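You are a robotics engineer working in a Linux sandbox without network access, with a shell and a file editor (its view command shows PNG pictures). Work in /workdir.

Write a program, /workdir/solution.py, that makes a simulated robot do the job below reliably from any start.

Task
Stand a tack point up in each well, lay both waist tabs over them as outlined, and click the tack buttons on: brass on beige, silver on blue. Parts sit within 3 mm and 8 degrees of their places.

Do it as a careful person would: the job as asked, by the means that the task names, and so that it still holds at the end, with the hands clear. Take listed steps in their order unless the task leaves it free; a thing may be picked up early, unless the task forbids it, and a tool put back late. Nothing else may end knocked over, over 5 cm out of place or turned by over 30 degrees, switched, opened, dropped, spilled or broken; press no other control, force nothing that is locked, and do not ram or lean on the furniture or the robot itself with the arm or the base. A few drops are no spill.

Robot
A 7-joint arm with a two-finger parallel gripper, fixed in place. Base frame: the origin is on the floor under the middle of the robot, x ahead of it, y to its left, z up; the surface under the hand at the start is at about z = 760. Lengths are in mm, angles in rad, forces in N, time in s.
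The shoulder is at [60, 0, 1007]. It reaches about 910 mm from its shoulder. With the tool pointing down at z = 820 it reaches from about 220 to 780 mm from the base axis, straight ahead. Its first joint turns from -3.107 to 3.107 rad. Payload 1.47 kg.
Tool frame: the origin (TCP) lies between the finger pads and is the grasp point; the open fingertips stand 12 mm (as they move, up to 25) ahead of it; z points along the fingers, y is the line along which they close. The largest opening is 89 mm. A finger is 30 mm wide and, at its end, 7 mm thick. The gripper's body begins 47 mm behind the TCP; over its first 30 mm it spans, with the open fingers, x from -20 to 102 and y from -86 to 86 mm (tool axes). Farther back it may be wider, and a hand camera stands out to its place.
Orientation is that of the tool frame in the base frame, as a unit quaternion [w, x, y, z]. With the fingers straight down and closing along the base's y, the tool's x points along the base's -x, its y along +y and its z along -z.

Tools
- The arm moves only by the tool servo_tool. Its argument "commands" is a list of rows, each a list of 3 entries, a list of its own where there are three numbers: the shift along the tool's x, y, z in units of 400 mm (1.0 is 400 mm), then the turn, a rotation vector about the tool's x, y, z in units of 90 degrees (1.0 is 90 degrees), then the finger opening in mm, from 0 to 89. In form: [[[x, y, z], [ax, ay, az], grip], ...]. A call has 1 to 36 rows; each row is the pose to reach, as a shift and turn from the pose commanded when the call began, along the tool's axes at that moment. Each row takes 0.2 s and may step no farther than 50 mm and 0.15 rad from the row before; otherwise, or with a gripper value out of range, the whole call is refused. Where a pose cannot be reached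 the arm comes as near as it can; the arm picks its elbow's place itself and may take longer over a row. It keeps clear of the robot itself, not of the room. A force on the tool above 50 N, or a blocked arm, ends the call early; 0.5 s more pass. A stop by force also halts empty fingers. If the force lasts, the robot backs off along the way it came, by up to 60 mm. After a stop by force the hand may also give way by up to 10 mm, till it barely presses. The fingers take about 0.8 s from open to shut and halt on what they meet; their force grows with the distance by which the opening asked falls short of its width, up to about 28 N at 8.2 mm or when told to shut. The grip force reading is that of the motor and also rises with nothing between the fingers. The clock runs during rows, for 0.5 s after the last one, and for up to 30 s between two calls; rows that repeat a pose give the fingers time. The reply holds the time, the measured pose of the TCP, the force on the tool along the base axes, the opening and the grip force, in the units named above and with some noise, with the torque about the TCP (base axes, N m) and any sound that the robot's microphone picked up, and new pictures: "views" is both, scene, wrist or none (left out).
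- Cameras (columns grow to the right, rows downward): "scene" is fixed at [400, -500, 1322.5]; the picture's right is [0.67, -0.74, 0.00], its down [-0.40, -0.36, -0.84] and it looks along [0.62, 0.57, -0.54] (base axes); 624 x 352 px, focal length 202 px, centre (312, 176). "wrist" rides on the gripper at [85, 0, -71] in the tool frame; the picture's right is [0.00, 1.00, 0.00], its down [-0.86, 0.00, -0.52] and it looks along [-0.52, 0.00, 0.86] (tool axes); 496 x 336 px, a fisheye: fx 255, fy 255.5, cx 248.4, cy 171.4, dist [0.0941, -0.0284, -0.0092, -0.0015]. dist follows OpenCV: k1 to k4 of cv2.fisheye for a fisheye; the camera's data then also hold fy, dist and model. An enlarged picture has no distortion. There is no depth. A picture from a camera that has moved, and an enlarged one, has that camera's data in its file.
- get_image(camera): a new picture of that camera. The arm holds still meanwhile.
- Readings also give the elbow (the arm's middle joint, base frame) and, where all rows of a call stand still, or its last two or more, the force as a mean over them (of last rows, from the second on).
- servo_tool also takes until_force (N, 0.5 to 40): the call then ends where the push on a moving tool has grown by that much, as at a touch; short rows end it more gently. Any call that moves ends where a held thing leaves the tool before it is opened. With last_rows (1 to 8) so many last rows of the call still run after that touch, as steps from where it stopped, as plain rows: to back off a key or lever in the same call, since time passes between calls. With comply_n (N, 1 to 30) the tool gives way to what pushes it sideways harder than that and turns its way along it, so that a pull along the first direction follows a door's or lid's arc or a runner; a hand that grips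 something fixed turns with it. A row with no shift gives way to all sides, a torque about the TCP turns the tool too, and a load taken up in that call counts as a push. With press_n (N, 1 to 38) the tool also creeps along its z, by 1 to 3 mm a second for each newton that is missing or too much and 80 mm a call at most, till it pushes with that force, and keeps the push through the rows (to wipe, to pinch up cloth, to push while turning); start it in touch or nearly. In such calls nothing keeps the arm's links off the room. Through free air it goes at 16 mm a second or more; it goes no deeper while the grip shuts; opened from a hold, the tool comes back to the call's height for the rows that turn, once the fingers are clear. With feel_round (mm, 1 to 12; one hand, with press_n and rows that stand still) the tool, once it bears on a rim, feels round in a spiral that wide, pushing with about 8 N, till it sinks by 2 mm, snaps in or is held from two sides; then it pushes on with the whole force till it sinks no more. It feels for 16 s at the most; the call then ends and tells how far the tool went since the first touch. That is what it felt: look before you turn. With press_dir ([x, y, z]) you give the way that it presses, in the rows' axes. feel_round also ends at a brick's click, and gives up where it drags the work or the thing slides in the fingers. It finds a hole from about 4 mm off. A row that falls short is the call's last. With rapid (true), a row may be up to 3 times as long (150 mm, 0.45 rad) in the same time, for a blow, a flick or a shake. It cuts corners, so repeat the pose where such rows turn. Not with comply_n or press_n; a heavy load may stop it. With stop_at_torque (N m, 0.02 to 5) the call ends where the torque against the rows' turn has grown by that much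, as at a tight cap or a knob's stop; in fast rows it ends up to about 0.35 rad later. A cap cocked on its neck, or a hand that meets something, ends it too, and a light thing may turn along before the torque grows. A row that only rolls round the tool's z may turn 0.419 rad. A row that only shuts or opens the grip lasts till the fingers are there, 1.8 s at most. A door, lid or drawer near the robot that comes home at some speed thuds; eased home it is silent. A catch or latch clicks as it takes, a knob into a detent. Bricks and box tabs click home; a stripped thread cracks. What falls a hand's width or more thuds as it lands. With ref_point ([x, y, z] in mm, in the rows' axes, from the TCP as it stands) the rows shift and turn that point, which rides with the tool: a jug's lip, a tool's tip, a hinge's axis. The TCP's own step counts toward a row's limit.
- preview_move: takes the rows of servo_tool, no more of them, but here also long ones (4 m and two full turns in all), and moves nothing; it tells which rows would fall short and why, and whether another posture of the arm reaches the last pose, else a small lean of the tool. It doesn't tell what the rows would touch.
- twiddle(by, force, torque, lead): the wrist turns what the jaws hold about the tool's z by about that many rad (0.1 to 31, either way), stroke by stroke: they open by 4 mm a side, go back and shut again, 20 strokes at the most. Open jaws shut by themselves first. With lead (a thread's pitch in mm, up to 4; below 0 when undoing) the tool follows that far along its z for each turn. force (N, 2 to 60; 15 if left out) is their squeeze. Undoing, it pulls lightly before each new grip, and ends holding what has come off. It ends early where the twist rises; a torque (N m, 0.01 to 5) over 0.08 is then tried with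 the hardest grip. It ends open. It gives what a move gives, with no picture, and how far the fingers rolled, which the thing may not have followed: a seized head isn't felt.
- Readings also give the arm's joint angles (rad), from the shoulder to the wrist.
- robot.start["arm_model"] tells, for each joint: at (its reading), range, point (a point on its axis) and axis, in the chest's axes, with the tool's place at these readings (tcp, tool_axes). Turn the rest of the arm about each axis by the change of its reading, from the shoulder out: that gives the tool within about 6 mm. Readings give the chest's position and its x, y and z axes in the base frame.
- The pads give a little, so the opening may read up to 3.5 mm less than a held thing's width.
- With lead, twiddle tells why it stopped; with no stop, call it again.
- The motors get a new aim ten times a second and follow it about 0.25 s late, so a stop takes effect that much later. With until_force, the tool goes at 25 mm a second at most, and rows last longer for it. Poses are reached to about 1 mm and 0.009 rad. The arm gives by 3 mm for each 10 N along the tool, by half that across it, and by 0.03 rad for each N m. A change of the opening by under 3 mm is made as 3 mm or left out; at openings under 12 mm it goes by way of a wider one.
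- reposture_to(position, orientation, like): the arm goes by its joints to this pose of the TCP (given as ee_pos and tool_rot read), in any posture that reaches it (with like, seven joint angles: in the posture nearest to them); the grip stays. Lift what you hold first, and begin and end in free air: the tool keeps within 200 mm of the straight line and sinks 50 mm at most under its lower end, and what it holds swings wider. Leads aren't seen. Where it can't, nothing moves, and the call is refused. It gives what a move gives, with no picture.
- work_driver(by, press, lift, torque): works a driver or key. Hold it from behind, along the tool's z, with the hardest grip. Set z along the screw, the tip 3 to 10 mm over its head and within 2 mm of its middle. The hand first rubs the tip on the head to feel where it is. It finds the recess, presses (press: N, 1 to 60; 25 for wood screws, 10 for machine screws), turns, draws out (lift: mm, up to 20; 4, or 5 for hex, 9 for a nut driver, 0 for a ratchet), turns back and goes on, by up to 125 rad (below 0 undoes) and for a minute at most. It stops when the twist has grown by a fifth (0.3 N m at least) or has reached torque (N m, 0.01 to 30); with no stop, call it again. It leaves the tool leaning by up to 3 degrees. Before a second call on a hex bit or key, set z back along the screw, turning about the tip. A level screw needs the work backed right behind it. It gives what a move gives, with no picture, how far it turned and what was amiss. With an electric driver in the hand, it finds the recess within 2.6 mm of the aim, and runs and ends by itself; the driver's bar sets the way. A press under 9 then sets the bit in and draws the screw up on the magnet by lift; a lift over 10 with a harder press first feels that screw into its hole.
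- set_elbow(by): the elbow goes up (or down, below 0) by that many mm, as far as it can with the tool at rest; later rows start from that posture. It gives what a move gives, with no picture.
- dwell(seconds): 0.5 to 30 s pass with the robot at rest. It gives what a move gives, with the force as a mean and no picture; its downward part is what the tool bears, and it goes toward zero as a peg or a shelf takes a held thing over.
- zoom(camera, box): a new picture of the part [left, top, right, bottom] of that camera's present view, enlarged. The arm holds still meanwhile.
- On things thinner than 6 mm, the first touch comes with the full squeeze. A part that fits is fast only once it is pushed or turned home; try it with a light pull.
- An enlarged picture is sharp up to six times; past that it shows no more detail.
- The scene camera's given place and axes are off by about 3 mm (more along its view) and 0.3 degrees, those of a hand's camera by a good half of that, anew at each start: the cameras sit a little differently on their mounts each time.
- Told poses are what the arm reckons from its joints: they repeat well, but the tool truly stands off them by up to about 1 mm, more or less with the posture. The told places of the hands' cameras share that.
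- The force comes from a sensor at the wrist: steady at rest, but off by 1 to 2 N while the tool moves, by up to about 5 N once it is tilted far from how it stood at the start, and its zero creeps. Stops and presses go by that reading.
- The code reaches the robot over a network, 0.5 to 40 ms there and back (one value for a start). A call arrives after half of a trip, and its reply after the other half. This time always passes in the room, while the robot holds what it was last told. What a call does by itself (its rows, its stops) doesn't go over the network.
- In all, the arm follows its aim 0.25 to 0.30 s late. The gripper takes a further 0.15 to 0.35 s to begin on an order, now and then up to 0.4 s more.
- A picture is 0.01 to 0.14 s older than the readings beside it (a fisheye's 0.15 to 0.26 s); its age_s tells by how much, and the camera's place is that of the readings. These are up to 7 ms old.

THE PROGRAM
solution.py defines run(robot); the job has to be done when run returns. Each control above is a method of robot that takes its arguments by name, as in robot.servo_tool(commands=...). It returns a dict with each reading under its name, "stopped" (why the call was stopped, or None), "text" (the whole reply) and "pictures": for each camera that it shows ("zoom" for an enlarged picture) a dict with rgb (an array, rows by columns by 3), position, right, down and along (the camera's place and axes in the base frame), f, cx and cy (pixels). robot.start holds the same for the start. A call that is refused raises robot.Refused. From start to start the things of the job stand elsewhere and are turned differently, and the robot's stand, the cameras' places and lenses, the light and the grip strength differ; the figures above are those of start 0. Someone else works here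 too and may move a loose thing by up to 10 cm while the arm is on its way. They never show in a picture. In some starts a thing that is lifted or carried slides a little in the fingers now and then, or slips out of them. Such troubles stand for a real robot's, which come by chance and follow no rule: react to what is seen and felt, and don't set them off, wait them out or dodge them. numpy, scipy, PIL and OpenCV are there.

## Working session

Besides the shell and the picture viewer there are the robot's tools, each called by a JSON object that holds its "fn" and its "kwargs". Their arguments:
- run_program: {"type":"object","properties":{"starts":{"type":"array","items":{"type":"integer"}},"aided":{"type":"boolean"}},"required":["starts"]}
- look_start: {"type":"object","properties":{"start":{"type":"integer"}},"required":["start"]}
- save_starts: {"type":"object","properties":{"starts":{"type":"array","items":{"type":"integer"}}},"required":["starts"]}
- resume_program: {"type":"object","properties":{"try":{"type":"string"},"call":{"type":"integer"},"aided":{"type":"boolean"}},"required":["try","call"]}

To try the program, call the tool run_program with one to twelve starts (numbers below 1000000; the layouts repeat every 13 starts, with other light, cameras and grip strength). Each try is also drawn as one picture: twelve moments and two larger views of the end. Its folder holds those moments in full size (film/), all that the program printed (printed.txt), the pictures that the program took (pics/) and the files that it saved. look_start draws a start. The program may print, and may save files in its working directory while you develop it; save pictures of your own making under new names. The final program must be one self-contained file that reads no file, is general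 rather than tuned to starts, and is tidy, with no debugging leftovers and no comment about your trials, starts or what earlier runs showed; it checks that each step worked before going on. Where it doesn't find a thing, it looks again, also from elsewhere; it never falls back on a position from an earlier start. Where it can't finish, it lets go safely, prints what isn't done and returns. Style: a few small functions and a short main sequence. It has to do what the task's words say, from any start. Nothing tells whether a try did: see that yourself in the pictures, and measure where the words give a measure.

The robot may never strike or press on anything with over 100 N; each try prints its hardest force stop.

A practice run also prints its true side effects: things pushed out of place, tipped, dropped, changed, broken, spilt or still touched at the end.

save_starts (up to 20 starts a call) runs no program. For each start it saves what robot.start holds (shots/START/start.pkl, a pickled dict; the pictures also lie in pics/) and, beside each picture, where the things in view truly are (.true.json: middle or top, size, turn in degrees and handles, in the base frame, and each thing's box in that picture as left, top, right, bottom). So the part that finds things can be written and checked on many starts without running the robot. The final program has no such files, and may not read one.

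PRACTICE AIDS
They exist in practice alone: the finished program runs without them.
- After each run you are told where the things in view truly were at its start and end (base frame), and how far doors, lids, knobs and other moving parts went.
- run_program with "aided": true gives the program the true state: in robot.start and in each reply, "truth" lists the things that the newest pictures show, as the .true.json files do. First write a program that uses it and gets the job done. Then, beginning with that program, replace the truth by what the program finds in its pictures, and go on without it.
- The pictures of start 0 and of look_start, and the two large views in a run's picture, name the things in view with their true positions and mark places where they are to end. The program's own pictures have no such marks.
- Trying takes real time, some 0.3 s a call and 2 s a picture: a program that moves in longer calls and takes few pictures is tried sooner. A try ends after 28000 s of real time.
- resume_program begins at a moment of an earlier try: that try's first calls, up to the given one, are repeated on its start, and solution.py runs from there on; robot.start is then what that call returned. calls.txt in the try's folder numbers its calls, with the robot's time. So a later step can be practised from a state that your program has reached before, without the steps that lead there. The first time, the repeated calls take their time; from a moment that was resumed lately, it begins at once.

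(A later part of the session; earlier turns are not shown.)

```bash
cd /workdir && sed -n 1061,1420p solution.py
```

```text
def set_down(bench, part, grasp, spot, clutter):
    """Puts the held part on the spot, as near to upright as the hand can pitch. One that will still lie there
    mustn't point at the base, or the arm couldn't get into place to stand it up."""
    hand, middle = hand_points(grasp.width), spot + part.kind.model.rise(grasp.left) * UP
    inward = heading(bearing(SHOULDER - spot)) * stays_lying(part.kind.model, grasp.left)

    def cost(pose):
        p, R = pose
        pointing = max(inward @ R @ bench.hold.axes[:, 2], 0)
        return crowding(bench, clutter, p + hand @ R.T, spot) + 0.2 * np.abs(R - grasp.R).sum() + 4 * pointing

    attitudes = [attitude(yaw, grasp.release) for yaw in np.arange(36) * np.pi / 18]
    poses = sorted(((middle - R @ bench.hold.middle, R) for R in attitudes), key=cost)
    for p, R in islice((pose for pose in poses if reachable(*pose)), 0, 18, 3):
        if approach(bench, p + 15 * UP, R) and lower(bench.arm, p, 2.5) < 8 or not holding(bench):
            return let_go(bench)
        withdraw(bench)
    put_back(bench)


def fetch(bench, kind, part=None):
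    """Ends with a part of this kind upright in the fingers. One that lies tilted is first stood up near the jig."""
    for _ in range(20):
        part = part if part and part.kind is kind else find_part(bench, kind)
        place, grasp = part.pose[:3], choose_grasp(bench, part)
        spot, clutter = (None, None) if grasp.final else free_spot(bench)
        if pick(bench, part, grasp):
            if grasp.final:
                return
            set_down(bench, part, grasp, spot, clutter)
            part = examine(bench, spot + 7 * UP)
        else:
            bench.misses.append((place, grasp.R))
            part = examine(bench, place)
            if part and len(bench.missed_at(place)) % 3 == 0:
                bench.sightings.append((0.6, part.kind, part.pose[:3]))
                part = None
    raise Unfinished(f"a {kind.name} could not be taken up")


# ---------------------------------------------------------------- tacks

def hover(bench, x, y, yaws):
    """Brings the hand over a place on the jig, with one of these headings to it. Tells whether it got there."""
    point = bench.at(x, y)
    R = min((attitude(bench.jig[3] + yaw) for yaw in yaws), key=lambda R: abs(roll(point, R)))
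    return bench.arm.travel(carried(point, R), leaned(carried(point, R), R))


def over_jig(bench, x, y):
    """Brings the hand over a well, and makes sure that the jig is still there."""
    doubt = True
    for _ in range(5):
        if hover(bench, x, y, (np.pi / 2, -np.pi / 2)) and (not doubt or jig_stayed(bench)):
            return
        doubt = jig_moved(bench)
    raise Unfinished("the hand could not be brought over the jig")


def upright_near(arm, model, point, radius, least, axis=UP):
    """The middle of an upright part within that radius of the point and on its level, or None."""
    score, pose = refind(arm, model, np.r_[point, np.cross(UP, axis)[:2]], radius + 2)
    return pose[:3] if score > least and np.linalg.norm(pose[:3] - point) < radius else None


def seen_in_hand(bench, model, least):
    """Where the held part's middle may be in the tool's axes: as deep as it was taken, or slid down the pads.
    Empty unless it shows in line with the fingers."""
    arm, middle = bench.arm, bench.hold.middle
    seen = upright_near(arm, model, arm.p + arm.R @ middle, 5, least, -arm.R[:, 2])
    if seen is None:
        return []
    eye, seen = (np.array([arm.seen["position"], seen]) - arm.p) @ arm.R
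    slid = eye + (seen - eye) * (middle[0] - eye[0]) / (seen[0] - eye[0])
    return [seen, slid] if slid[2] > seen[2] + 1 else [seen]


def aim_for(arm, model, middle, seat):
    """Where the TCP goes so that a part held with this middle comes to stand with its middle at the seat."""
    half = model.height / 2 * UP
    return seat - half - arm.aim[1] @ (middle + half)


def tack_seat(bench, x, y):
    return bench.at(x, y, TACK.height / 2 - WELL_DEPTH)


def tack_stands(bench, x, y):
    """Whether a close look shows a tack upright in this well."""
    middle = upright_near(bench.arm, TACK, tack_seat(bench, x, y), 1.8, 0.65)
    if middle is None:
        return False
    slight = [lean for lean in leanings(TACK, 21) if np.linalg.norm(lean) < 0.35]
    _, pose = search(TACK, [bench.arm.seen], middle, slight, 2, 0.3)[0]
    return tilt_of(refine(TACK, pose, [bench.arm.seen], (0.7, 0.4, 0.4), free=[0, 1, 3, 4])[1]) < 0.19


def put_tack(bench, x, y):
    """Lets the held tack down into this well. Tells whether it got down."""
    arm, (along, _, depth) = bench.arm, bench.hold.middle
    middles = (along > 8 and seen_in_hand(bench, HELD_TACK, 0.6)) or [(along, bench.between_pads, depth)]
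    bench.between_pads = middles[0][1]
    aims = [aim_for(arm, TACK, middle, tack_seat(bench, x, y)) for middle in middles]
    return thread(arm, aims, WELL_DEPTH, play=0.9, force=3) < WELL_DEPTH + 3


def stand_tack(bench, x, y, disturbed=False):
    """Sees to it that a tack stands in this well."""
    for attempt in range(8):
        over_jig(bench, x, y)
        if tack_stands(bench, x, y):
            return
        seat = tack_seat(bench, x, y)
        part = examine(bench, seat) if attempt or disturbed else None
        if part and part.kind is COPPER and tilt_of(part.pose) < 0.12 and np.linalg.norm(part.pose[:3] - seat) < 1.6:
            return
        fetch(bench, COPPER, part)
        over_jig(bench, x, y)
        deliver(bench, COPPER, holding(bench) and put_tack(bench, x, y))
    raise Unfinished("a tack would not stand in its well")


# ---------------------------------------------------------------- tabs

def turned_from(pose, most, count):
    """Attitudes like that of a flat thing's pose, with its heading changed by up to most either way."""
    return [pose[3:] + [yaw, 0, 0] for yaw in np.linspace(-most, most, count)]


def tab_grasp(pose, x, flip):
    """The tool's pose to take a tab by its edges at x along it, and its width between the pads.
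    The hand leans only a little to the side, so that the lower finger gets down to its edge."""
    axes = Flat.axes(pose)
    lean = np.arcsin(axes[2, 1])
    askew = lean - np.clip(lean, -0.1, 0.1)
    R = axes @ turn([-askew, 0, 0]) @ attitude(flip)
    depth = (TAB_HEIGHT + TAB_WIDTH * abs(np.sin(askew))) / 2 + 1.0
    p = pose[:3] + axes @ [x, 0, -TAB_HEIGHT / 2] + (depth - fingertips(TAB_WIDTH)) * R[:, 2]
    return p, R, TAB_WIDTH * np.cos(askew) + TAB_HEIGHT * abs(np.sin(askew))


def choose_tab_grasp(bench, pose, home):
    """Where along the tab and which way round to take it: near its middle, clear of tacks and of failed grasps."""
    flip = min((0, np.pi), key=lambda f: max(abs(roll(at[:3], attitude(at[3] + f))) for at in (pose, home, bench.jig)))

    def cost(x):
        p, R, _ = tab_grasp(pose, x, flip)
        points = p + hand_points(TAB_WIDTH) @ R.T
        repeats = sum(np.exp(-np.sum((p - place) ** 2) / 15 ** 2) for place, _ in bench.misses)
        return np.clip((bench.level(points) - points[:, 2]).max(), 3, 8) + 0.04 * abs(x + 3.5) + 3 * repeats

    return min(np.arange(-58.5, 42, 5), key=cost), flip


def take_tab(bench, pose, home):
    """Takes up the tab that lies at about this pose; if it has to be put back, it goes to home.
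    Tells whether it is in the fingers."""
    arm, bench.hold = bench.arm, None
    x, flip = choose_tab_grasp(bench, pose, home)
    p, R, width = tab_grasp(pose, x, flip)
    arm.move(grip=opening_for(TAB_WIDTH) + 2)
    if approach(bench, p - 45 * R[:, 2], R):
        pic = arm.look(TAB.at(pose), 10)
        score, pose = search(TAB, [pic], pose[:3], turned_from(pose, 0.04, 5), 7, 0.6)[0]
        _, pose = refine(TAB, pose, [pic], (1.5, 1, 0.6), free=[0, 1, 3])
        if score > 0.5:
            seize(bench, *tab_grasp(pose, x, flip), pose[:3], Flat.axes(pose), width - 8.5)
    withdraw(bench)
    if holding(bench):
        bench.hold = bench.hold._replace(origin=tab_grasp(home, x, flip)[:2])
    else:
        bench.misses.append((p, R))
    return holding(bench)


def refit_tab(arm, hold):
    """The hold on the tab as the camera sees it now."""
    axes = arm.R @ hold.axes
    pose = np.r_[arm.p + arm.R @ hold.middle, bearing(axes[:, 0]), np.cross(UP, axes[:, 2])[:2]]
    pic = arm.look(TAB.at(pose), 8)
    found = search(TAB, [pic], pose[:3], turned_from(pose, 0.01, 3), 4, 0.5, np.arange(-4.0, 3))
    fits = [refine(TAB, guess, [pic], (1.5, 1, 0.6, 0.6))[1] for _, guess in found[:2]]
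    score, pose = best_of(TAB, [pic], fits + [refine(TAB, pose, [pic], (4, 3, 2, 1.5, 1, 0.6))[1]])
    seen = hold._replace(middle=(pose[:3] - arm.p) @ arm.R, axes=arm.R.T @ Flat.axes(pose))
    return seen if score > 0.5 else hold


def row_of_tacks(bench, y):
    """The middles of this row's tacks, if all the loose ones stand in line, or None. For the others, their seats."""
    seats = np.array([tack_seat(bench, x, y) for x in WELLS])
    loose = [(x, y) not in bench.clicked for x in WELLS]
    tacks = [upright_near(bench.arm, TACK, seat, 4, 0.57) for seat in seats[loose]]
    if any(tack is None for tack in tacks):
        return None
    if len(tacks) < len(WELLS):
        return seats + (np.mean(tacks - seats[loose], axis=0) if tacks else 0)
    offsets = tacks - seats
    return tacks if np.linalg.norm(offsets - offsets.mean(0), axis=1).max() < 1.5 else None


def put_tab(bench, y):
    """Threads the held tab onto this row's tacks, if they stand and it isn't held askew. Tells whether it got down."""
    arm = bench.arm
    hover(bench, 0, -y, [0 if bench.hold.axes[0, 0] < 0 else np.pi])
    tacks = row_of_tacks(bench, y)
    if not holding(bench) or tacks is None:
        return False
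    hold, axes = refit_tab(arm, bench.hold), turn(bearing(tacks[-1] - tacks[0]) * UP)
    middle = np.r_[(np.mean(tacks, axis=0) - np.mean(WELLS) * axes[:, 0])[:2], bench.jig[2] + TAB_HEIGHT]
    level = axes @ hold.axes.T
    R = leaned(carried(middle - level @ hold.middle, level), level)
    p = middle - R @ hold.middle
    down = (abs(level[2, 1]) < 0.1 and approach(bench, p + 35 * UP, R)
            and thread(arm, [p], TACK.height - WELL_DEPTH, play=1.5, force=4) < 8)
    if down:
        arm.move(arm.p - UP)  # with the fingertips on the jig, the tab has least far to fall
    return down


def tab_lies(bench, name):
    """Whether a tab covers the outline of this row: its inside differs from the jig's top beside it."""
    y = ROWS[name]
    pairs = [(bench.at(x, y + 9 * side, TAB_HEIGHT), bench.at(x, y + 27 * side))
             for x, side in product((-68, -36, -28, 4, 12, 20, 28, 58), (-1, 1))]
    pic = bench.arm.look([beside for _, beside in pairs], 10)
    contrast = np.median([tone_at(pic, inside, 2) - tone_at(pic, beside, 2) for inside, beside in pairs], axis=0)
    return np.linalg.norm(contrast) > 0.36


def point_through(bench, name, x, radius):
    """Where the tack in this well stands out of the tab, at the tab's top, or None."""
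    arm, up = bench.arm, POINT.height / 2 * UP
    middle = upright_near(arm, POINT, bench.at(x, ROWS[name], TAB_HEIGHT) + up, radius, 0.5)
    return middle - up if middle is not None and tab_shows(arm.seen, name, middle - up) else None


def lay_tab(bench, name):
    """Lays the tab over the tacks of its row, till they show through it. Those with a button on go with the tab."""
    loose = [x for x in WELLS if (x, ROWS[name]) not in bench.clicked]
    for _ in range(12):
        pose = find_tab(bench, name, len(WELLS) - len(loose))
        if name not in bench.homes or (np.linalg.norm(pose[4:]) < 0.06 and bench.gap(pose[:3]) > 20):
            bench.homes[name] = np.r_[pose[:4], 0, 0]
        if not take_tab(bench, pose, bench.homes[name]):
            continue
        if put_tab(bench, ROWS[name]):
            let_go(bench)
            if tab_lies(bench, name) and all(point_through(bench, name, x, 3) is not None for x in loose):
                return
        elif holding(bench):
            put_back(bench)
            for x in loose:
                stand_tack(bench, x, ROWS[name], disturbed=True)
    raise Unfinished(f"the {name} tab would not go over its tacks")


# ---------------------------------------------------------------- buttons

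def button_seat(bench, name, x):
    """The middle of a button that is home."""
    return bench.at(x, ROWS[name], TAB_HEIGHT + BUTTON.height / 2)


def put_button(bench, name, x, least):
    """Lets the held button down onto the tack in this well, if both show upright. Tells whether it got down."""
    arm, point = bench.arm, point_through(bench, name, x, 5)
    middles = seen_in_hand(bench, BUTTON, least) if point is not None and tab_lies(bench, name) else []
    aims = [aim_for(arm, BUTTON, middle, point + BUTTON.height / 2 * UP) for middle in middles]
    return bool(aims) and thread(arm, aims, POINT.height, play=1.8, force=6) < 5.5


def press_home(bench, seat):
    """Presses on a button's cap with the shut fingers, harder and harder, till it clicks. Tells whether it is home."""
    arm, heard = bench.arm, bench.arm.clicks
    p = seat + BUTTON.height / 2 * UP - fingertips(0) * arm.aim[1][:, 2]
    arm.move(grip=0)
    if arm.move(p + 8 * UP, until_force=6) and abs(lower(arm, p, 3)) < 3:
        for force in (15, 22, 30, 38, 38):
            if arm.clicks == heard:
                arm.move(hold=12, press_n=force, comply_n=3)
    home = arm.clicks > heard or -2.5 < arm.p[2] - p[2] < -0.2
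    arm.move(arm.p + 40 * UP, step=4)
    withdraw(bench)
    return home


def look_at_well(bench, name, x, thorough):
    """What a well of a laid tab shows, as (state, part): a button "on" its tack, a "ready" tack, perhaps with a
    stray part beside it, or a tab or tack that is "amiss"."""
    well = (x, ROWS[name])
    over_jig(bench, *well)
    seat = button_seat(bench, name, x)
    middle = upright_near(bench.arm, BUTTON, seat + UP / 2, 2.8, 0.6)
    if middle is not None:
        return "on", Part(None, np.r_[middle, 0, 0])
    if not tab_lies(bench, name):
        return "amiss", None
    if point_through(bench, name, x, 5) is not None:
        return "ready", examine(bench, seat) if thorough else None
    part = examine(bench, seat)
    off = np.linalg.norm(part.pose[:3] - seat) if part and part.kind.model is BUTTON else np.inf
    if off < (10 if well in bench.clicked else 3):
        over_jig(bench, *well)
        return "on", part
    return "ready" if off < 20 else "amiss", part


def click_button(bench, kind, name, x):
    """Sees to it that a button is clicked onto the tack in this well. A tab that has left its place is laid again."""
    arm, well = bench.arm, (x, ROWS[name])
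    for attempt in range(10):
        state, part = look_at_well(bench, name, x, thorough=attempt > 0)
        if state == "amiss":
            lay_tab(bench, name)
            continue
        clicked = bench.clicked.pop(well, None) == arm.pops
        if state == "ready":
            fetch(bench, kind, part)
            over_jig(bench, *well)
            deliver(bench, kind, holding(bench) and put_button(bench, name, x, 0.66 - 0.06 * attempt))
        elif clicked or press_home(bench, np.r_[part.pose[:2], button_seat(bench, name, x)[2]]):
            bench.clicked[well] = arm.pops
            return
    raise Unfinished(f"a {kind.name} would not click on")


# ---------------------------------------------------------------- the job

def job_steps():
    """The steps in their order, as (label, function, arguments)."""
    tacks = [(f"tack {n + 1} of the {name} row", stand_tack, (x, y))
             for name, y in ROWS.items() for n, x in enumerate(WELLS)]
    tabs = [(f"the {name} tab", lay_tab, (name,)) for name in ROWS]
    buttons = [(f"{kind.name} {n + 1}", click_button, (kind, name, x))
               for name, kind in (("beige", BRASS), ("blue", SILVER)) for n, x in enumerate(WELLS)]
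    return tacks + tabs + buttons + [(f"the last check of {label}", *rest) for label, *rest in buttons]


def run(robot):
    bench, steps = Bench(Arm(robot)), job_steps()
    try:
        bench.jig = calibrate(bench.arm)
        while steps:
            _, step, arguments = steps[0]
            step(bench, *arguments)
            steps.pop(0)
    except (Unfinished, robot.Refused) as trouble:
        print(f"Stopped: {trouble}. Not done: {', '.join(label for label, _, _ in steps)}.")
        if bench.hold:
            put_back(bench)
    bench.arm.rise(CARRY + 100)
```

{"fn": "run_program", "kwargs": {"starts": [113,114,115,116,117,118], "aided": false}}

```text
start 113: the program ran to its end; ended at 1294 s after 826 calls; force stops 0; side effects: none; picture: runs/059_start113/film.png
truly, at the start (base frame, mm): button jig middle [297.0, 510.0, 766.0], turned -45.0 degrees; beige waist tab middle [205.0, 621.0, 774.0], turned 51.0 degrees; copper tack middle [451.0, 557.0, 767.0], turned 169.0 degrees; copper tack middle [338.0, 343.0, 773.0], turned 53.0 degrees; copper tack middle [419.0, 475.0, 770.0], turned -123.0 degrees; blue waist tab middle [150.0, 667.0, 774.0], turned 51.0 degrees; brass tack button middle [192.0, 430.0, 765.0], turned -169.0 degrees; brass tack button middle [413.0, 541.0, 765.0], turned -168.0 degrees; brass tack button middle [470.0, 394.0, 771.0], turned -121.0 degrees; silver tack button middle [393.0, 225.0, 765.0], turned 146.0 degrees; silver tack button middle [353.0, 382.0, 771.0], turned 43.0 degrees; silver tack button middle [229.0, 398.0, 765.0], turned -8.0 degrees; green button board middle [420.0, 377.0, 763.0], turned -45.0 degrees; tab rest middle [175.0, 641.0, 766.0], turned -39.0 degrees; denim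 patch middle [350.0, 658.0, 763.0], its own corners [[297.0, 643.0, 761.0], [361.0, 614.0, 761.0], [401.0, 672.0, 761.0], [339.0, 701.0, 761.0]], 100% lying open
truly, at the end (base frame, mm): button jig middle [298.0, 510.0, 766.0], turned -45.0 degrees; beige waist tab middle [274.0, 483.0, 775.0], turned -45.0 degrees; blue waist tab middle [322.0, 531.0, 775.0], turned -45.0 degrees; brass tack button middle [265.0, 494.0, 783.0], turned 135.0 degrees; brass tack button middle [303.0, 456.0, 783.0], turned 108.0 degrees; brass tack button middle [236.0, 522.0, 783.0], turned 150.0 degrees; silver tack button middle [313.0, 542.0, 783.0], turned 90.0 degrees; silver tack button middle [284.0, 570.0, 783.0], turned -22.0 degrees; silver tack button middle [351.0, 504.0, 783.0], turned -83.0 degrees; green button board middle [420.0, 377.0, 763.0], turned -45.0 degrees; denim patch middle [350.0, 658.0, 763.0], its own corners [[297.0, 643.0, 761.0], [361.0, 614.0, 761.0], [401.0, 672.0, 761.0], [339.0, 701.0, 761.0]], 100% lying open; twill facing strip middle [456.0, 636.0, 763.0], its own corners [[357.0, 594.0, 761.0], [396.0, 552.0, 761.0], [550.0, 681.0, 766.0], [513.0, 723.0, 761.0]], 100% lying open; pencil middle [544.0, 474.0, 764.0], turned -51.0 degrees; tab rest middle [175.0, 641.0, 766.0], turned -39.0 degrees; empty bobbin middle [408.0, 741.0, 770.0], turned -45.0 degrees; black bobbin middle [443.0, 731.0, 770.0], turned -45.0 degrees
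truly, parts that move: sliders drawer slides from 0 (shut) to 110 (open) mm: 0 at the start, 0 to 0 on the way, 0 at the end; spares drawer slides from 0 (shut) to 110 (open) mm: 0 at the start, 0 to 0 on the way, 0 at the end; thimbles drawer slides from 0 (shut) to 110 (open) mm: 0 at the start, 0 to 0 on the way, 0 at the end

start 114: the program ran to its end; ended at 1978 s after 1208 calls; force stops 0; side effects: none; picture: runs/059_start114/film.png
truly, at the start (base frame, mm): button jig middle [405.0, 430.0, 766.0], turned -47.0 degrees; beige waist tab middle [285.0, 496.0, 774.0], turned 45.0 degrees; copper tack middle [270.0, 372.0, 767.0], turned -171.0 degrees; copper tack middle [351.0, 264.0, 767.0], turned -111.0 degrees; copper tack middle [395.0, 285.0, 767.0], turned -77.0 degrees; blue waist tab middle [234.0, 547.0, 774.0], turned 45.0 degrees; copper tack middle [549.0, 152.0, 767.0], turned -116.0 degrees; copper tack middle [584.0, 181.0, 767.0], turned -132.0 degrees; copper tack middle [606.0, 261.0, 773.0], turned 45.0 degrees; brass tack button middle [568.0, 439.0, 765.0], turned -42.0 degrees; brass tack button middle [457.0, 149.0, 765.0], turned -48.0 degrees; brass tack button middle [304.0, 390.0, 765.0], turned -129.0 degrees; silver tack button middle [372.0, 326.0, 765.0], turned 167.0 degrees; silver tack button middle [477.0, 268.0, 771.0], turned -158.0 degrees; silver tack button middle [614.0, 215.0, 765.0], turned 158.0 degrees; green button board middle [520.0, 259.0, 763.0], turned -45.0 degrees
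truly, at the end (base frame, mm): button jig middle [405.0, 431.0, 766.0], turned -47.0 degrees; beige waist tab middle [381.0, 405.0, 775.0], turned -47.0 degrees; blue waist tab middle [430.0, 451.0, 775.0], turned -47.0 degrees; brass tack button middle [372.0, 415.0, 783.0], turned -130.0 degrees; brass tack button middle [344.0, 445.0, 783.0], turned -102.0 degrees; brass tack button middle [408.0, 376.0, 783.0], turned 144.0 degrees; silver tack button middle [458.0, 423.0, 783.0], turned 170.0 degrees; silver tack button middle [394.0, 491.0, 783.0], turned 113.0 degrees; silver tack button middle [421.0, 462.0, 783.0], turned 72.0 degrees; denim patch middle [456.0, 552.0, 763.0], its own corners [[404.0, 537.0, 761.0], [467.0, 508.0, 761.0], [507.0, 566.0, 761.0], [445.0, 594.0, 761.0]], 100% lying open; twill facing strip middle [562.0, 529.0, 763.0], its own corners [[464.0, 488.0, 761.0], [502.0, 446.0, 761.0], [656.0, 574.0, 766.0], [619.0, 616.0, 761.0]], 100% lying open; green button board middle [520.0, 259.0, 763.0], turned -45.0 degrees; pencil middle [651.0, 368.0, 764.0], turned -51.0 degrees; empty bobbin middle [514.0, 634.0, 770.0], turned -45.0 degrees; black bobbin middle [549.0, 624.0, 770.0], turned -45.0 degrees; bobbin dish middle [530.0, 629.0, 769.0], turned -45.0 degrees
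truly, parts that move: sliders drawer slides from 0 (shut) to 110 (open) mm: 0 at the start, 0 to 0 on the way, 0 at the end; spares drawer slides from 0 (shut) to 110 (open) mm: 0 at the start, 0 to 0 on the way, 0 at the end; pins drawer slides from 0 (shut) to 110 (open) mm: 0 at the start, 0 to 0 on the way, 0 at the end

start 115: the program ran to its end; ended at 2107 s after 1233 calls; force stops 0; side effects: none; picture: runs/059_start115/film.png
truly, at the start (base frame, mm): button jig middle [198.0, 473.0, 766.0], turned -3.0 degrees; beige waist tab middle [53.0, 449.0, 774.0], turned 98.0 degrees; copper tack middle [315.0, 472.0, 770.0], turned -107.0 degrees; copper tack middle [262.0, 348.0, 767.0], turned 59.0 degrees; copper tack middle [488.0, 328.0, 767.0], turned -141.0 degrees; blue waist tab middle [-18.0, 438.0, 774.0], turned 98.0 degrees; copper tack middle [449.0, 333.0, 767.0], turned 59.0 degrees; copper tack middle [474.0, 563.0, 767.0], turned 18.0 degrees; copper tack middle [486.0, 401.0, 767.0], turned 5.0 degrees; brass tack button middle [318.0, 597.0, 765.0], turned -99.0 degrees; brass tack button middle [480.0, 519.0, 765.0], turned 146.0 degrees; brass tack button middle [345.0, 362.0, 771.0], turned 153.0 degrees; silver tack button middle [364.0, 604.0, 769.0], turned 3.0 degrees; silver tack button middle [182.0, 347.0, 765.0], turned 56.0 degrees; silver tack button middle [328.0, 556.0, 769.0], turned -3.0 degrees
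truly, at the end (base frame, mm): button jig middle [198.0, 473.0, 766.0], turned -3.0 degrees; beige waist tab middle [197.0, 438.0, 775.0], turned -3.0 degrees; blue waist tab middle [202.0, 505.0, 775.0], turned -3.0 degrees; brass tack button middle [144.0, 441.0, 783.0], turned 48.0 degrees; brass tack button middle [238.0, 436.0, 783.0], turned 44.0 degrees; brass tack button middle [185.0, 439.0, 783.0], turned 70.0 degrees; silver tack button middle [242.0, 504.0, 783.0], turned 21.0 degrees; silver tack button middle [148.0, 509.0, 783.0], turned 113.0 degrees; silver tack button middle [188.0, 507.0, 783.0], turned 91.0 degrees; green button board middle [385.0, 451.0, 763.0], turned 0.0 degrees; denim patch middle [133.0, 613.0, 763.0], its own corners [[106.0, 565.0, 761.0], [171.0, 590.0, 761.0], [158.0, 659.0, 761.0], [94.0, 635.0, 761.0]], 100% lying open; twill facing strip middle [223.0, 672.0, 763.0], its own corners [[183.0, 573.0, 761.0], [240.0, 570.0, 761.0], [258.0, 770.0, 766.0], [202.0, 773.0, 761.0]], 100% lying open; pencil middle [427.0, 612.0, 764.0], turned 0.0 degrees; tab rest middle [18.0, 439.0, 766.0], turned 8.0 degrees; empty bobbin middle [115.0, 712.0, 770.0], turned 0.0 degrees; black bobbin middle [147.0, 730.0, 770.0], turned 0.0 degrees
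truly, parts that move: thimbles drawer slides from 0 (shut) to 110 (open) mm: 0 at the start, 0 to 0 on the way, 0 at the end

start 116: the program ran to its end; ended at 1256 s after 807 calls; force stops 0; side effects: none; picture: runs/059_start116/film.png
truly, at the start (base frame, mm): button jig middle [259.0, 464.0, 766.0], turned 131.0 degrees; beige waist tab middle [180.0, 595.0, 774.0], turned 29.0 degrees; copper tack middle [307.0, 558.0, 767.0], turned 127.0 degrees; copper tack middle [362.0, 237.0, 767.0], turned 23.0 degrees; copper tack middle [304.0, 315.0, 767.0], turned -57.0 degrees; blue waist tab middle [145.0, 658.0, 774.0], turned 29.0 degrees; copper tack middle [458.0, 351.0, 773.0], turned 41.0 degrees; copper tack middle [425.0, 237.0, 767.0], turned 166.0 degrees; copper tack middle [323.0, 281.0, 767.0], turned -46.0 degrees; brass tack button middle [391.0, 213.0, 765.0], turned 139.0 degrees; brass tack button middle [389.0, 349.0, 771.0], turned -36.0 degrees; brass tack button middle [505.0, 467.0, 765.0], turned 114.0 degrees; silver tack button middle [413.0, 529.0, 765.0], turned 32.0 degrees; silver tack button middle [559.0, 439.0, 768.0], turned 101.0 degrees; silver tack button middle [336.0, 347.0, 771.0], turned -91.0 degrees; mending basket middle [795.0, 103.0, 1015.0], turned -45.0 degrees
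truly, at the end (base frame, mm): button jig middle [208.0, 459.0, 766.0], turned 132.0 degrees; beige waist tab middle [232.0, 481.0, 775.0], turned 132.0 degrees; blue waist tab middle [181.0, 436.0, 775.0], turned 132.0 degrees; brass tack button middle [205.0, 512.0, 783.0], turned 75.0 degrees; brass tack button middle [268.0, 443.0, 783.0], turned -136.0 degrees; brass tack button middle [241.0, 473.0, 783.0], turned -14.0 degrees; silver tack button middle [190.0, 427.0, 783.0], turned -116.0 degrees; silver tack button middle [154.0, 467.0, 783.0], turned -174.0 degrees; silver tack button middle [217.0, 397.0, 783.0], turned 149.0 degrees; tab rest middle [159.0, 625.0, 766.0], turned -61.0 degrees; denim patch middle [350.0, 658.0, 763.0], its own corners [[297.0, 643.0, 761.0], [361.0, 614.0, 761.0], [401.0, 672.0, 761.0], [339.0, 701.0, 761.0]], 100% lying open; green button board middle [414.0, 365.0, 763.0], turned -45.0 degrees; twill pocket piece middle [282.0, 772.0, 761.0], its own corners [[184.0, 767.0, 761.0], [277.0, 681.0, 761.0], [375.0, 775.0, 761.0], [283.0, 862.0, 761.0]], 100% lying open; twill facing strip middle [456.0, 636.0, 763.0], its own corners [[357.0, 594.0, 761.0], [396.0, 552.0, 761.0], [550.0, 681.0, 766.0], [513.0, 723.0, 761.0]], 100% lying open; empty bobbin middle [408.0, 741.0, 770.0], turned -45.0 degrees; bobbin dish middle [424.0, 736.0, 769.0], turned -45.0 degrees
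truly, parts that move: sliders drawer slides from 0 (shut) to 110 (open) mm: 0 at the start, 0 to 0 on the way, 0 at the end; thimbles drawer slides from 0 (shut) to 110 (open) mm: 0 at the start, 0 to 0 on the way, 0 at the end; spares drawer slides from 0 (shut) to 110 (open) mm: 0 at the start, 0 to 0 on the way, 0 at the end; pins drawer slides from 0 (shut) to 110 (open) mm: 0 at the start, 0 to 0 on the way, 0 at the end

start 117: the program ran to its end; ended at 1274 s after 805 calls; force stops 0; side effects: none; picture: runs/059_start117/film.png
truly, at the start (base frame, mm): button jig middle [365.0, 531.0, 766.0], turned -45.0 degrees; beige waist tab middle [260.0, 611.0, 774.0], turned 50.0 degrees; copper tack middle [438.0, 318.0, 773.0], turned -125.0 degrees; copper tack middle [312.0, 360.0, 767.0], turned -88.0 degrees; copper tack middle [568.0, 301.0, 767.0], turned -33.0 degrees; blue waist tab middle [205.0, 658.0, 774.0], turned 50.0 degrees; copper tack middle [489.0, 235.0, 767.0], turned -47.0 degrees; copper tack middle [243.0, 519.0, 767.0], turned -32.0 degrees; copper tack middle [531.0, 550.0, 767.0], turned -83.0 degrees; brass tack button middle [360.0, 355.0, 765.0], turned -33.0 degrees; brass tack button middle [525.0, 266.0, 765.0], turned 95.0 degrees; brass tack button middle [397.0, 288.0, 765.0], turned 72.0 degrees; silver tack button middle [276.0, 403.0, 765.0], turned -72.0 degrees; silver tack button middle [185.0, 508.0, 765.0], turned 15.0 degrees; silver tack button middle [339.0, 422.0, 765.0], turned 0.0 degrees; green button board middle [485.0, 365.0, 763.0], turned -45.0 degrees
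truly, at the end (base frame, mm): button jig middle [365.0, 531.0, 766.0], turned -45.0 degrees; beige waist tab middle [341.0, 505.0, 775.0], turned -45.0 degrees; blue waist tab middle [389.0, 553.0, 775.0], turned -45.0 degrees; brass tack button middle [370.0, 477.0, 783.0], turned -109.0 degrees; brass tack button middle [332.0, 516.0, 783.0], turned 19.0 degrees; brass tack button middle [304.0, 544.0, 783.0], turned 42.0 degrees; silver tack button middle [352.0, 592.0, 783.0], turned -130.0 degrees; silver tack button middle [418.0, 525.0, 783.0], turned 88.0 degrees; silver tack button middle [380.0, 563.0, 783.0], turned 52.0 degrees; denim patch middle [421.0, 658.0, 763.0], its own corners [[368.0, 643.0, 761.0], [432.0, 615.0, 761.0], [471.0, 672.0, 761.0], [409.0, 701.0, 761.0]], 100% lying open; twill facing strip middle [527.0, 636.0, 763.0], its own corners [[428.0, 594.0, 761.0], [466.0, 552.0, 761.0], [621.0, 681.0, 766.0], [583.0, 723.0, 761.0]], 100% lying open; green button board middle [485.0, 365.0, 763.0], turned -45.0 degrees; pencil middle [615.0, 474.0, 764.0], turned -51.0 degrees; tab rest middle [230.0, 632.0, 766.0], turned -40.0 degrees; empty bobbin middle [478.0, 741.0, 770.0], turned -45.0 degrees; black bobbin middle [514.0, 731.0, 770.0], turned -45.0 degrees
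truly, parts that move: sliders drawer slides from 0 (shut) to 110 (open) mm: 0 at the start, 0 to 0 on the way, 0 at the end

start 118: the program ran to its end; ended at 1510 s after 919 calls; force stops 0; side effects: none; picture: runs/059_start118/film.png
truly, at the start (base frame, mm): button jig middle [345.0, 491.0, 766.0], turned -47.0 degrees; beige waist tab middle [243.0, 584.0, 774.0], turned 49.0 degrees; copper tack middle [324.0, 326.0, 767.0], turned 54.0 degrees; copper tack middle [480.0, 536.0, 767.0], turned 52.0 degrees; copper tack middle [247.0, 420.0, 767.0], turned 34.0 degrees; blue waist tab middle [188.0, 631.0, 774.0], turned 49.0 degrees; copper tack middle [219.0, 442.0, 767.0], turned 69.0 degrees; copper tack middle [451.0, 204.0, 767.0], turned -83.0 degrees; copper tack middle [160.0, 435.0, 767.0], turned -172.0 degrees; brass tack button middle [515.0, 376.0, 771.0], turned 106.0 degrees; brass tack button middle [481.0, 238.0, 765.0], turned -163.0 degrees; brass tack button middle [591.0, 383.0, 768.0], turned 11.0 degrees; silver tack button middle [272.0, 383.0, 765.0], turned -147.0 degrees; silver tack button middle [513.0, 275.0, 765.0], turned -128.0 degrees; silver tack button middle [329.0, 277.0, 765.0], turned -112.0 degrees; green button board middle [450.0, 330.0, 763.0], turned -45.0 degrees
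truly, at the end (base frame, mm): button jig middle [345.0, 491.0, 766.0], turned -47.0 degrees; beige waist tab middle [321.0, 465.0, 775.0], turned -47.0 degrees; blue waist tab middle [371.0, 511.0, 775.0], turned -47.0 degrees; brass tack button middle [285.0, 505.0, 783.0], turned -31.0 degrees; brass tack button middle [312.0, 476.0, 783.0], turned 115.0 degrees; brass tack button middle [349.0, 437.0, 783.0], turned 114.0 degrees; silver tack button middle [362.0, 522.0, 783.0], turned 123.0 degrees; silver tack button middle [398.0, 483.0, 783.0], turned 152.0 degrees; silver tack button middle [335.0, 551.0, 783.0], turned -139.0 degrees; denim patch middle [386.0, 623.0, 763.0], its own corners [[333.0, 608.0, 761.0], [396.0, 579.0, 761.0], [436.0, 637.0, 761.0], [374.0, 665.0, 761.0]], 100% lying open; twill facing strip middle [492.0, 600.0, 763.0], its own corners [[393.0, 559.0, 761.0], [431.0, 517.0, 761.0], [585.0, 645.0, 766.0], [548.0, 687.0, 761.0]], 100% lying open; green button board middle [450.0, 330.0, 763.0], turned -45.0 degrees; pencil middle [564.0, 428.0, 764.0], turned -49.0 degrees; tab rest middle [213.0, 604.0, 766.0], turned -41.0 degrees; empty bobbin middle [443.0, 705.0, 770.0], turned -45.0 degrees; black bobbin middle [478.0, 695.0, 770.0], turned -45.0 degrees
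truly, parts that move: sliders drawer slides from 0 (shut) to 110 (open) mm: 0 at the start, 0 to 0 on the way, 0 at the end
```

```bash
cd /workdir && cat check.py && ls runs | tail -8 && cat runs/059_start11*/printed.txt | head; md5sum solution.py; grep -c "log(" solution.py
```

```text
# check.py "<end truth line>" ... : distance of tabs and buttons from their places on the jig
import re,sys,numpy as np
for line in sys.stdin:
    T=[(n.strip(),np.array(c.split(','),float),float(a)) for n,c,a in re.findall(r'([a-z ]+) middle \[([^\]]+)\], turned (-?[\d.]+)',line)]
    if not T: continue
    _,J,a=next(t for t in T if 'jig' in t[0]); c,s=np.cos(np.radians(a)),np.sin(np.radians(a)); out=[]
    for n,p,b in T:
        l=(p-J)[:2]@[[c,-s],[s,c]]
        if 'waist' in n: out.append('%s %.1f %.1f'%(n[:4],l[0]-1.5,l[1]-(34 if 'blue' in n else -34)))
        if 'tack button' in n: out.append('%.1f'%min(np.hypot(l[0]-x,l[1]-(34 if 'silver' in n else -34)) for x in (-52,-12,42)))
    print(' | '.join(out))
058_start120
058_start122
059_start113
059_start114
059_start115
059_start116
059_start117
059_start118
b4576f1c6ed4992deae5489504a114c3  solution.py
1
```

View /workdir/runs/059_start115/film.png

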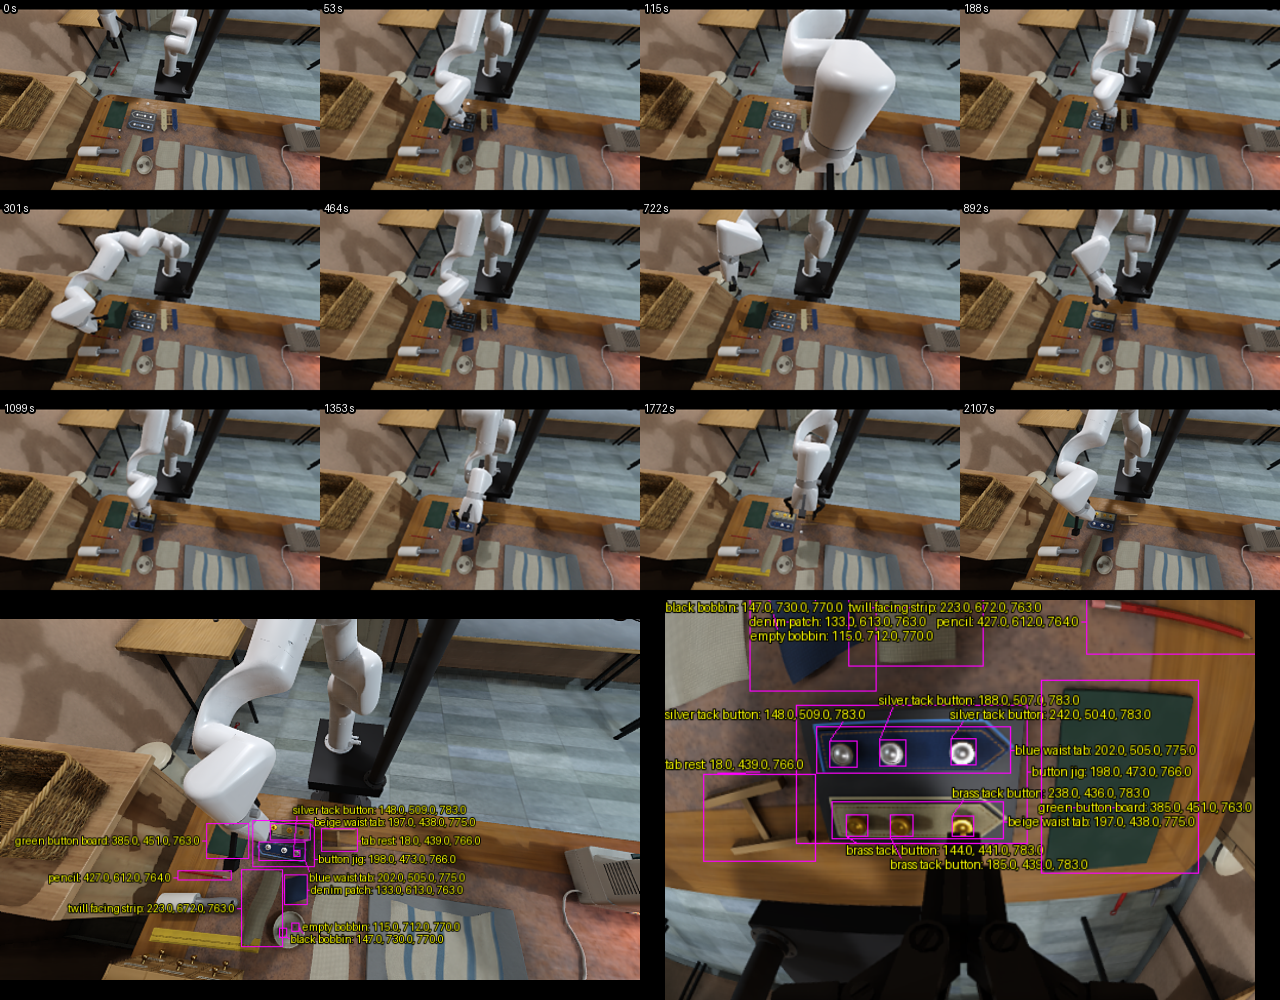

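```bash
cd /workdir && python3 check.py <<'EOF'
button jig middle [298.0, 510.0, 766.0], turned -45.0 degrees; beige waist tab middle [274.0, 483.0, 775.0], turned -45.0 degrees; blue waist tab middle [322.0, 531.0, 775.0], turned -45.0 degrees; brass tack button middle [265.0, 494.0, 783.0], turned 135.0 degrees; brass tack button middle [303.0, 456.0, 783.0], turned 108.0 degrees; brass tack button middle [236.0, 522.0, 783.0], turned 150.0 degrees; silver tack button middle [313.0, 542.0, 783.0], turned 90.0 degrees; silver tack button middle [284.0, 570.0, 783.0], turned -22.0 degrees; silver tack button middle [351.0, 504.0, 783.0], turned -83.0 degrees
button jig middle [405.0, 431.0, 766.0], turned -47.0 degrees; beige waist tab middle [381.0, 405.0, 775.0], turned -47.0 degrees; blue waist tab middle [430.0, 451.0, 775.0], turned -47.0 degrees; brass tack button middle [372.0, 415.0, 783.0], turned -130.0 degrees; brass tack button middle [344.0, 445.0, 783.0], turned -102.0 degrees; brass tack button middle [408.0, 376.0, 783.0], turned 144.0 degrees; silver tack button middle [458.0, 423.0, 783.0], turned 170.0 degrees; silver tack button middle [394.0, 491.0, 783.0], turned 113.0 degrees; silver tack button middle [421.0, 462.0, 783.0], turned 72.0 degrees
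button jig middle [198.0, 473.0, 766.0], turned -3.0 degrees; beige waist tab middle [197.0, 438.0, 775.0], turned -3.0 degrees; blue waist tab middle [202.0, 505.0, 775.0], turned -3.0 degrees; brass tack button middle [144.0, 441.0, 783.0], turned 48.0 degrees; brass tack button middle [238.0, 436.0, 783.0], turned 44.0 degrees; brass tack button middle [185.0, 439.0, 783.0], turned 70.0 degrees; silver tack button middle [242.0, 504.0, 783.0], turned 21.0 degrees; silver tack button middle [148.0, 509.0, 783.0], turned 113.0 degrees; silver tack button middle [188.0, 507.0, 783.0], turned 91.0 degrees
button jig middle [208.0, 459.0, 766.0], turned 132.0 degrees; beige waist tab middle [232.0, 481.0, 775.0], turned 132.0 degrees; blue waist tab middle [181.0, 436.0, 775.0], turned 132.0 degrees; brass tack button middle [205.0, 512.0, 783.0], turned 75.0 degrees; brass tack button middle [268.0, 443.0, 783.0], turned -136.0 degrees; brass tack button middle [241.0, 473.0, 783.0], turned -14.0 degrees; silver tack button middle [190.0, 427.0, 783.0], turned -116.0 degrees; silver tack button middle [154.0, 467.0, 783.0], turned -174.0 degrees; silver tack button middle [217.0, 397.0, 783.0], turned 149.0 degrees
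button jig middle [365.0, 531.0, 766.0], turned -45.0 degrees; beige waist tab middle [341.0, 505.0, 775.0], turned -45.0 degrees; blue waist tab middle [389.0, 553.0, 775.0], turned -45.0 degrees; brass tack button middle [370.0, 477.0, 783.0], turned -109.0 degrees; brass tack button middle [332.0, 516.0, 783.0], turned 19.0 degrees; brass tack button middle [304.0, 544.0, 783.0], turned 42.0 degrees; silver tack button middle [352.0, 592.0, 783.0], turned -130.0 degrees; silver tack button middle [418.0, 525.0, 783.0], turned 88.0 degrees; silver tack button middle [380.0, 563.0, 783.0], turned 52.0 degrees
button jig middle [345.0, 491.0, 766.0], turned -47.0 degrees; beige waist tab middle [321.0, 465.0, 775.0], turned -47.0 degrees; blue waist tab middle [371.0, 511.0, 775.0], turned -47.0 degrees; brass tack button middle [285.0, 505.0, 783.0], turned -31.0 degrees; brass tack button middle [312.0, 476.0, 783.0], turned 115.0 degrees; brass tack button middle [349.0, 437.0, 783.0], turned 114.0 degrees; silver tack button middle [362.0, 522.0, 783.0], turned 123.0 degrees; silver tack button middle [398.0, 483.0, 783.0], turned 152.0 degrees; silver tack button middle [335.0, 551.0, 783.0], turned -139.0 degrees
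EOF
head -5 runs/059_start115/calls.txt; ls runs/059_start115
```

```text
beig 0.6 -2.1 | blue 0.6 -2.2 | 0.6 | 0.7 | 1.4 | 0.8 | 1.5 | 0.8
beig 1.1 -1.3 | blue 0.9 -2.1 | 1.6 | 1.1 | 1.3 | 0.7 | 1.3 | 1.2
beig -0.7 -1.0 | blue 0.8 -1.8 | 0.8 | 0.9 | 1.0 | 0.8 | 0.7 | 0.6
beig -1.2 1.4 | blue -0.5 1.5 | 1.0 | 0.1 | 0.3 | 0.8 | 0.8 | 0.8
beig -0.1 -1.4 | blue -0.1 -1.5 | 0.7 | 0.7 | 0.3 | 0.3 | 0.8 | 0.8
beig 1.1 -1.3 | blue 1.6 -1.3 | 0.9 | 0.6 | 0.2 | 1.0 | 0.7 | 1.4
1 1.4 s servo_tool
2 4.8 s reposture_to
3 6.3 s dwell
4 6.3 s get_image
5 10.5 s reposture_to
calls.txt
film
film.png
pics
printed.txt
solution.py
```

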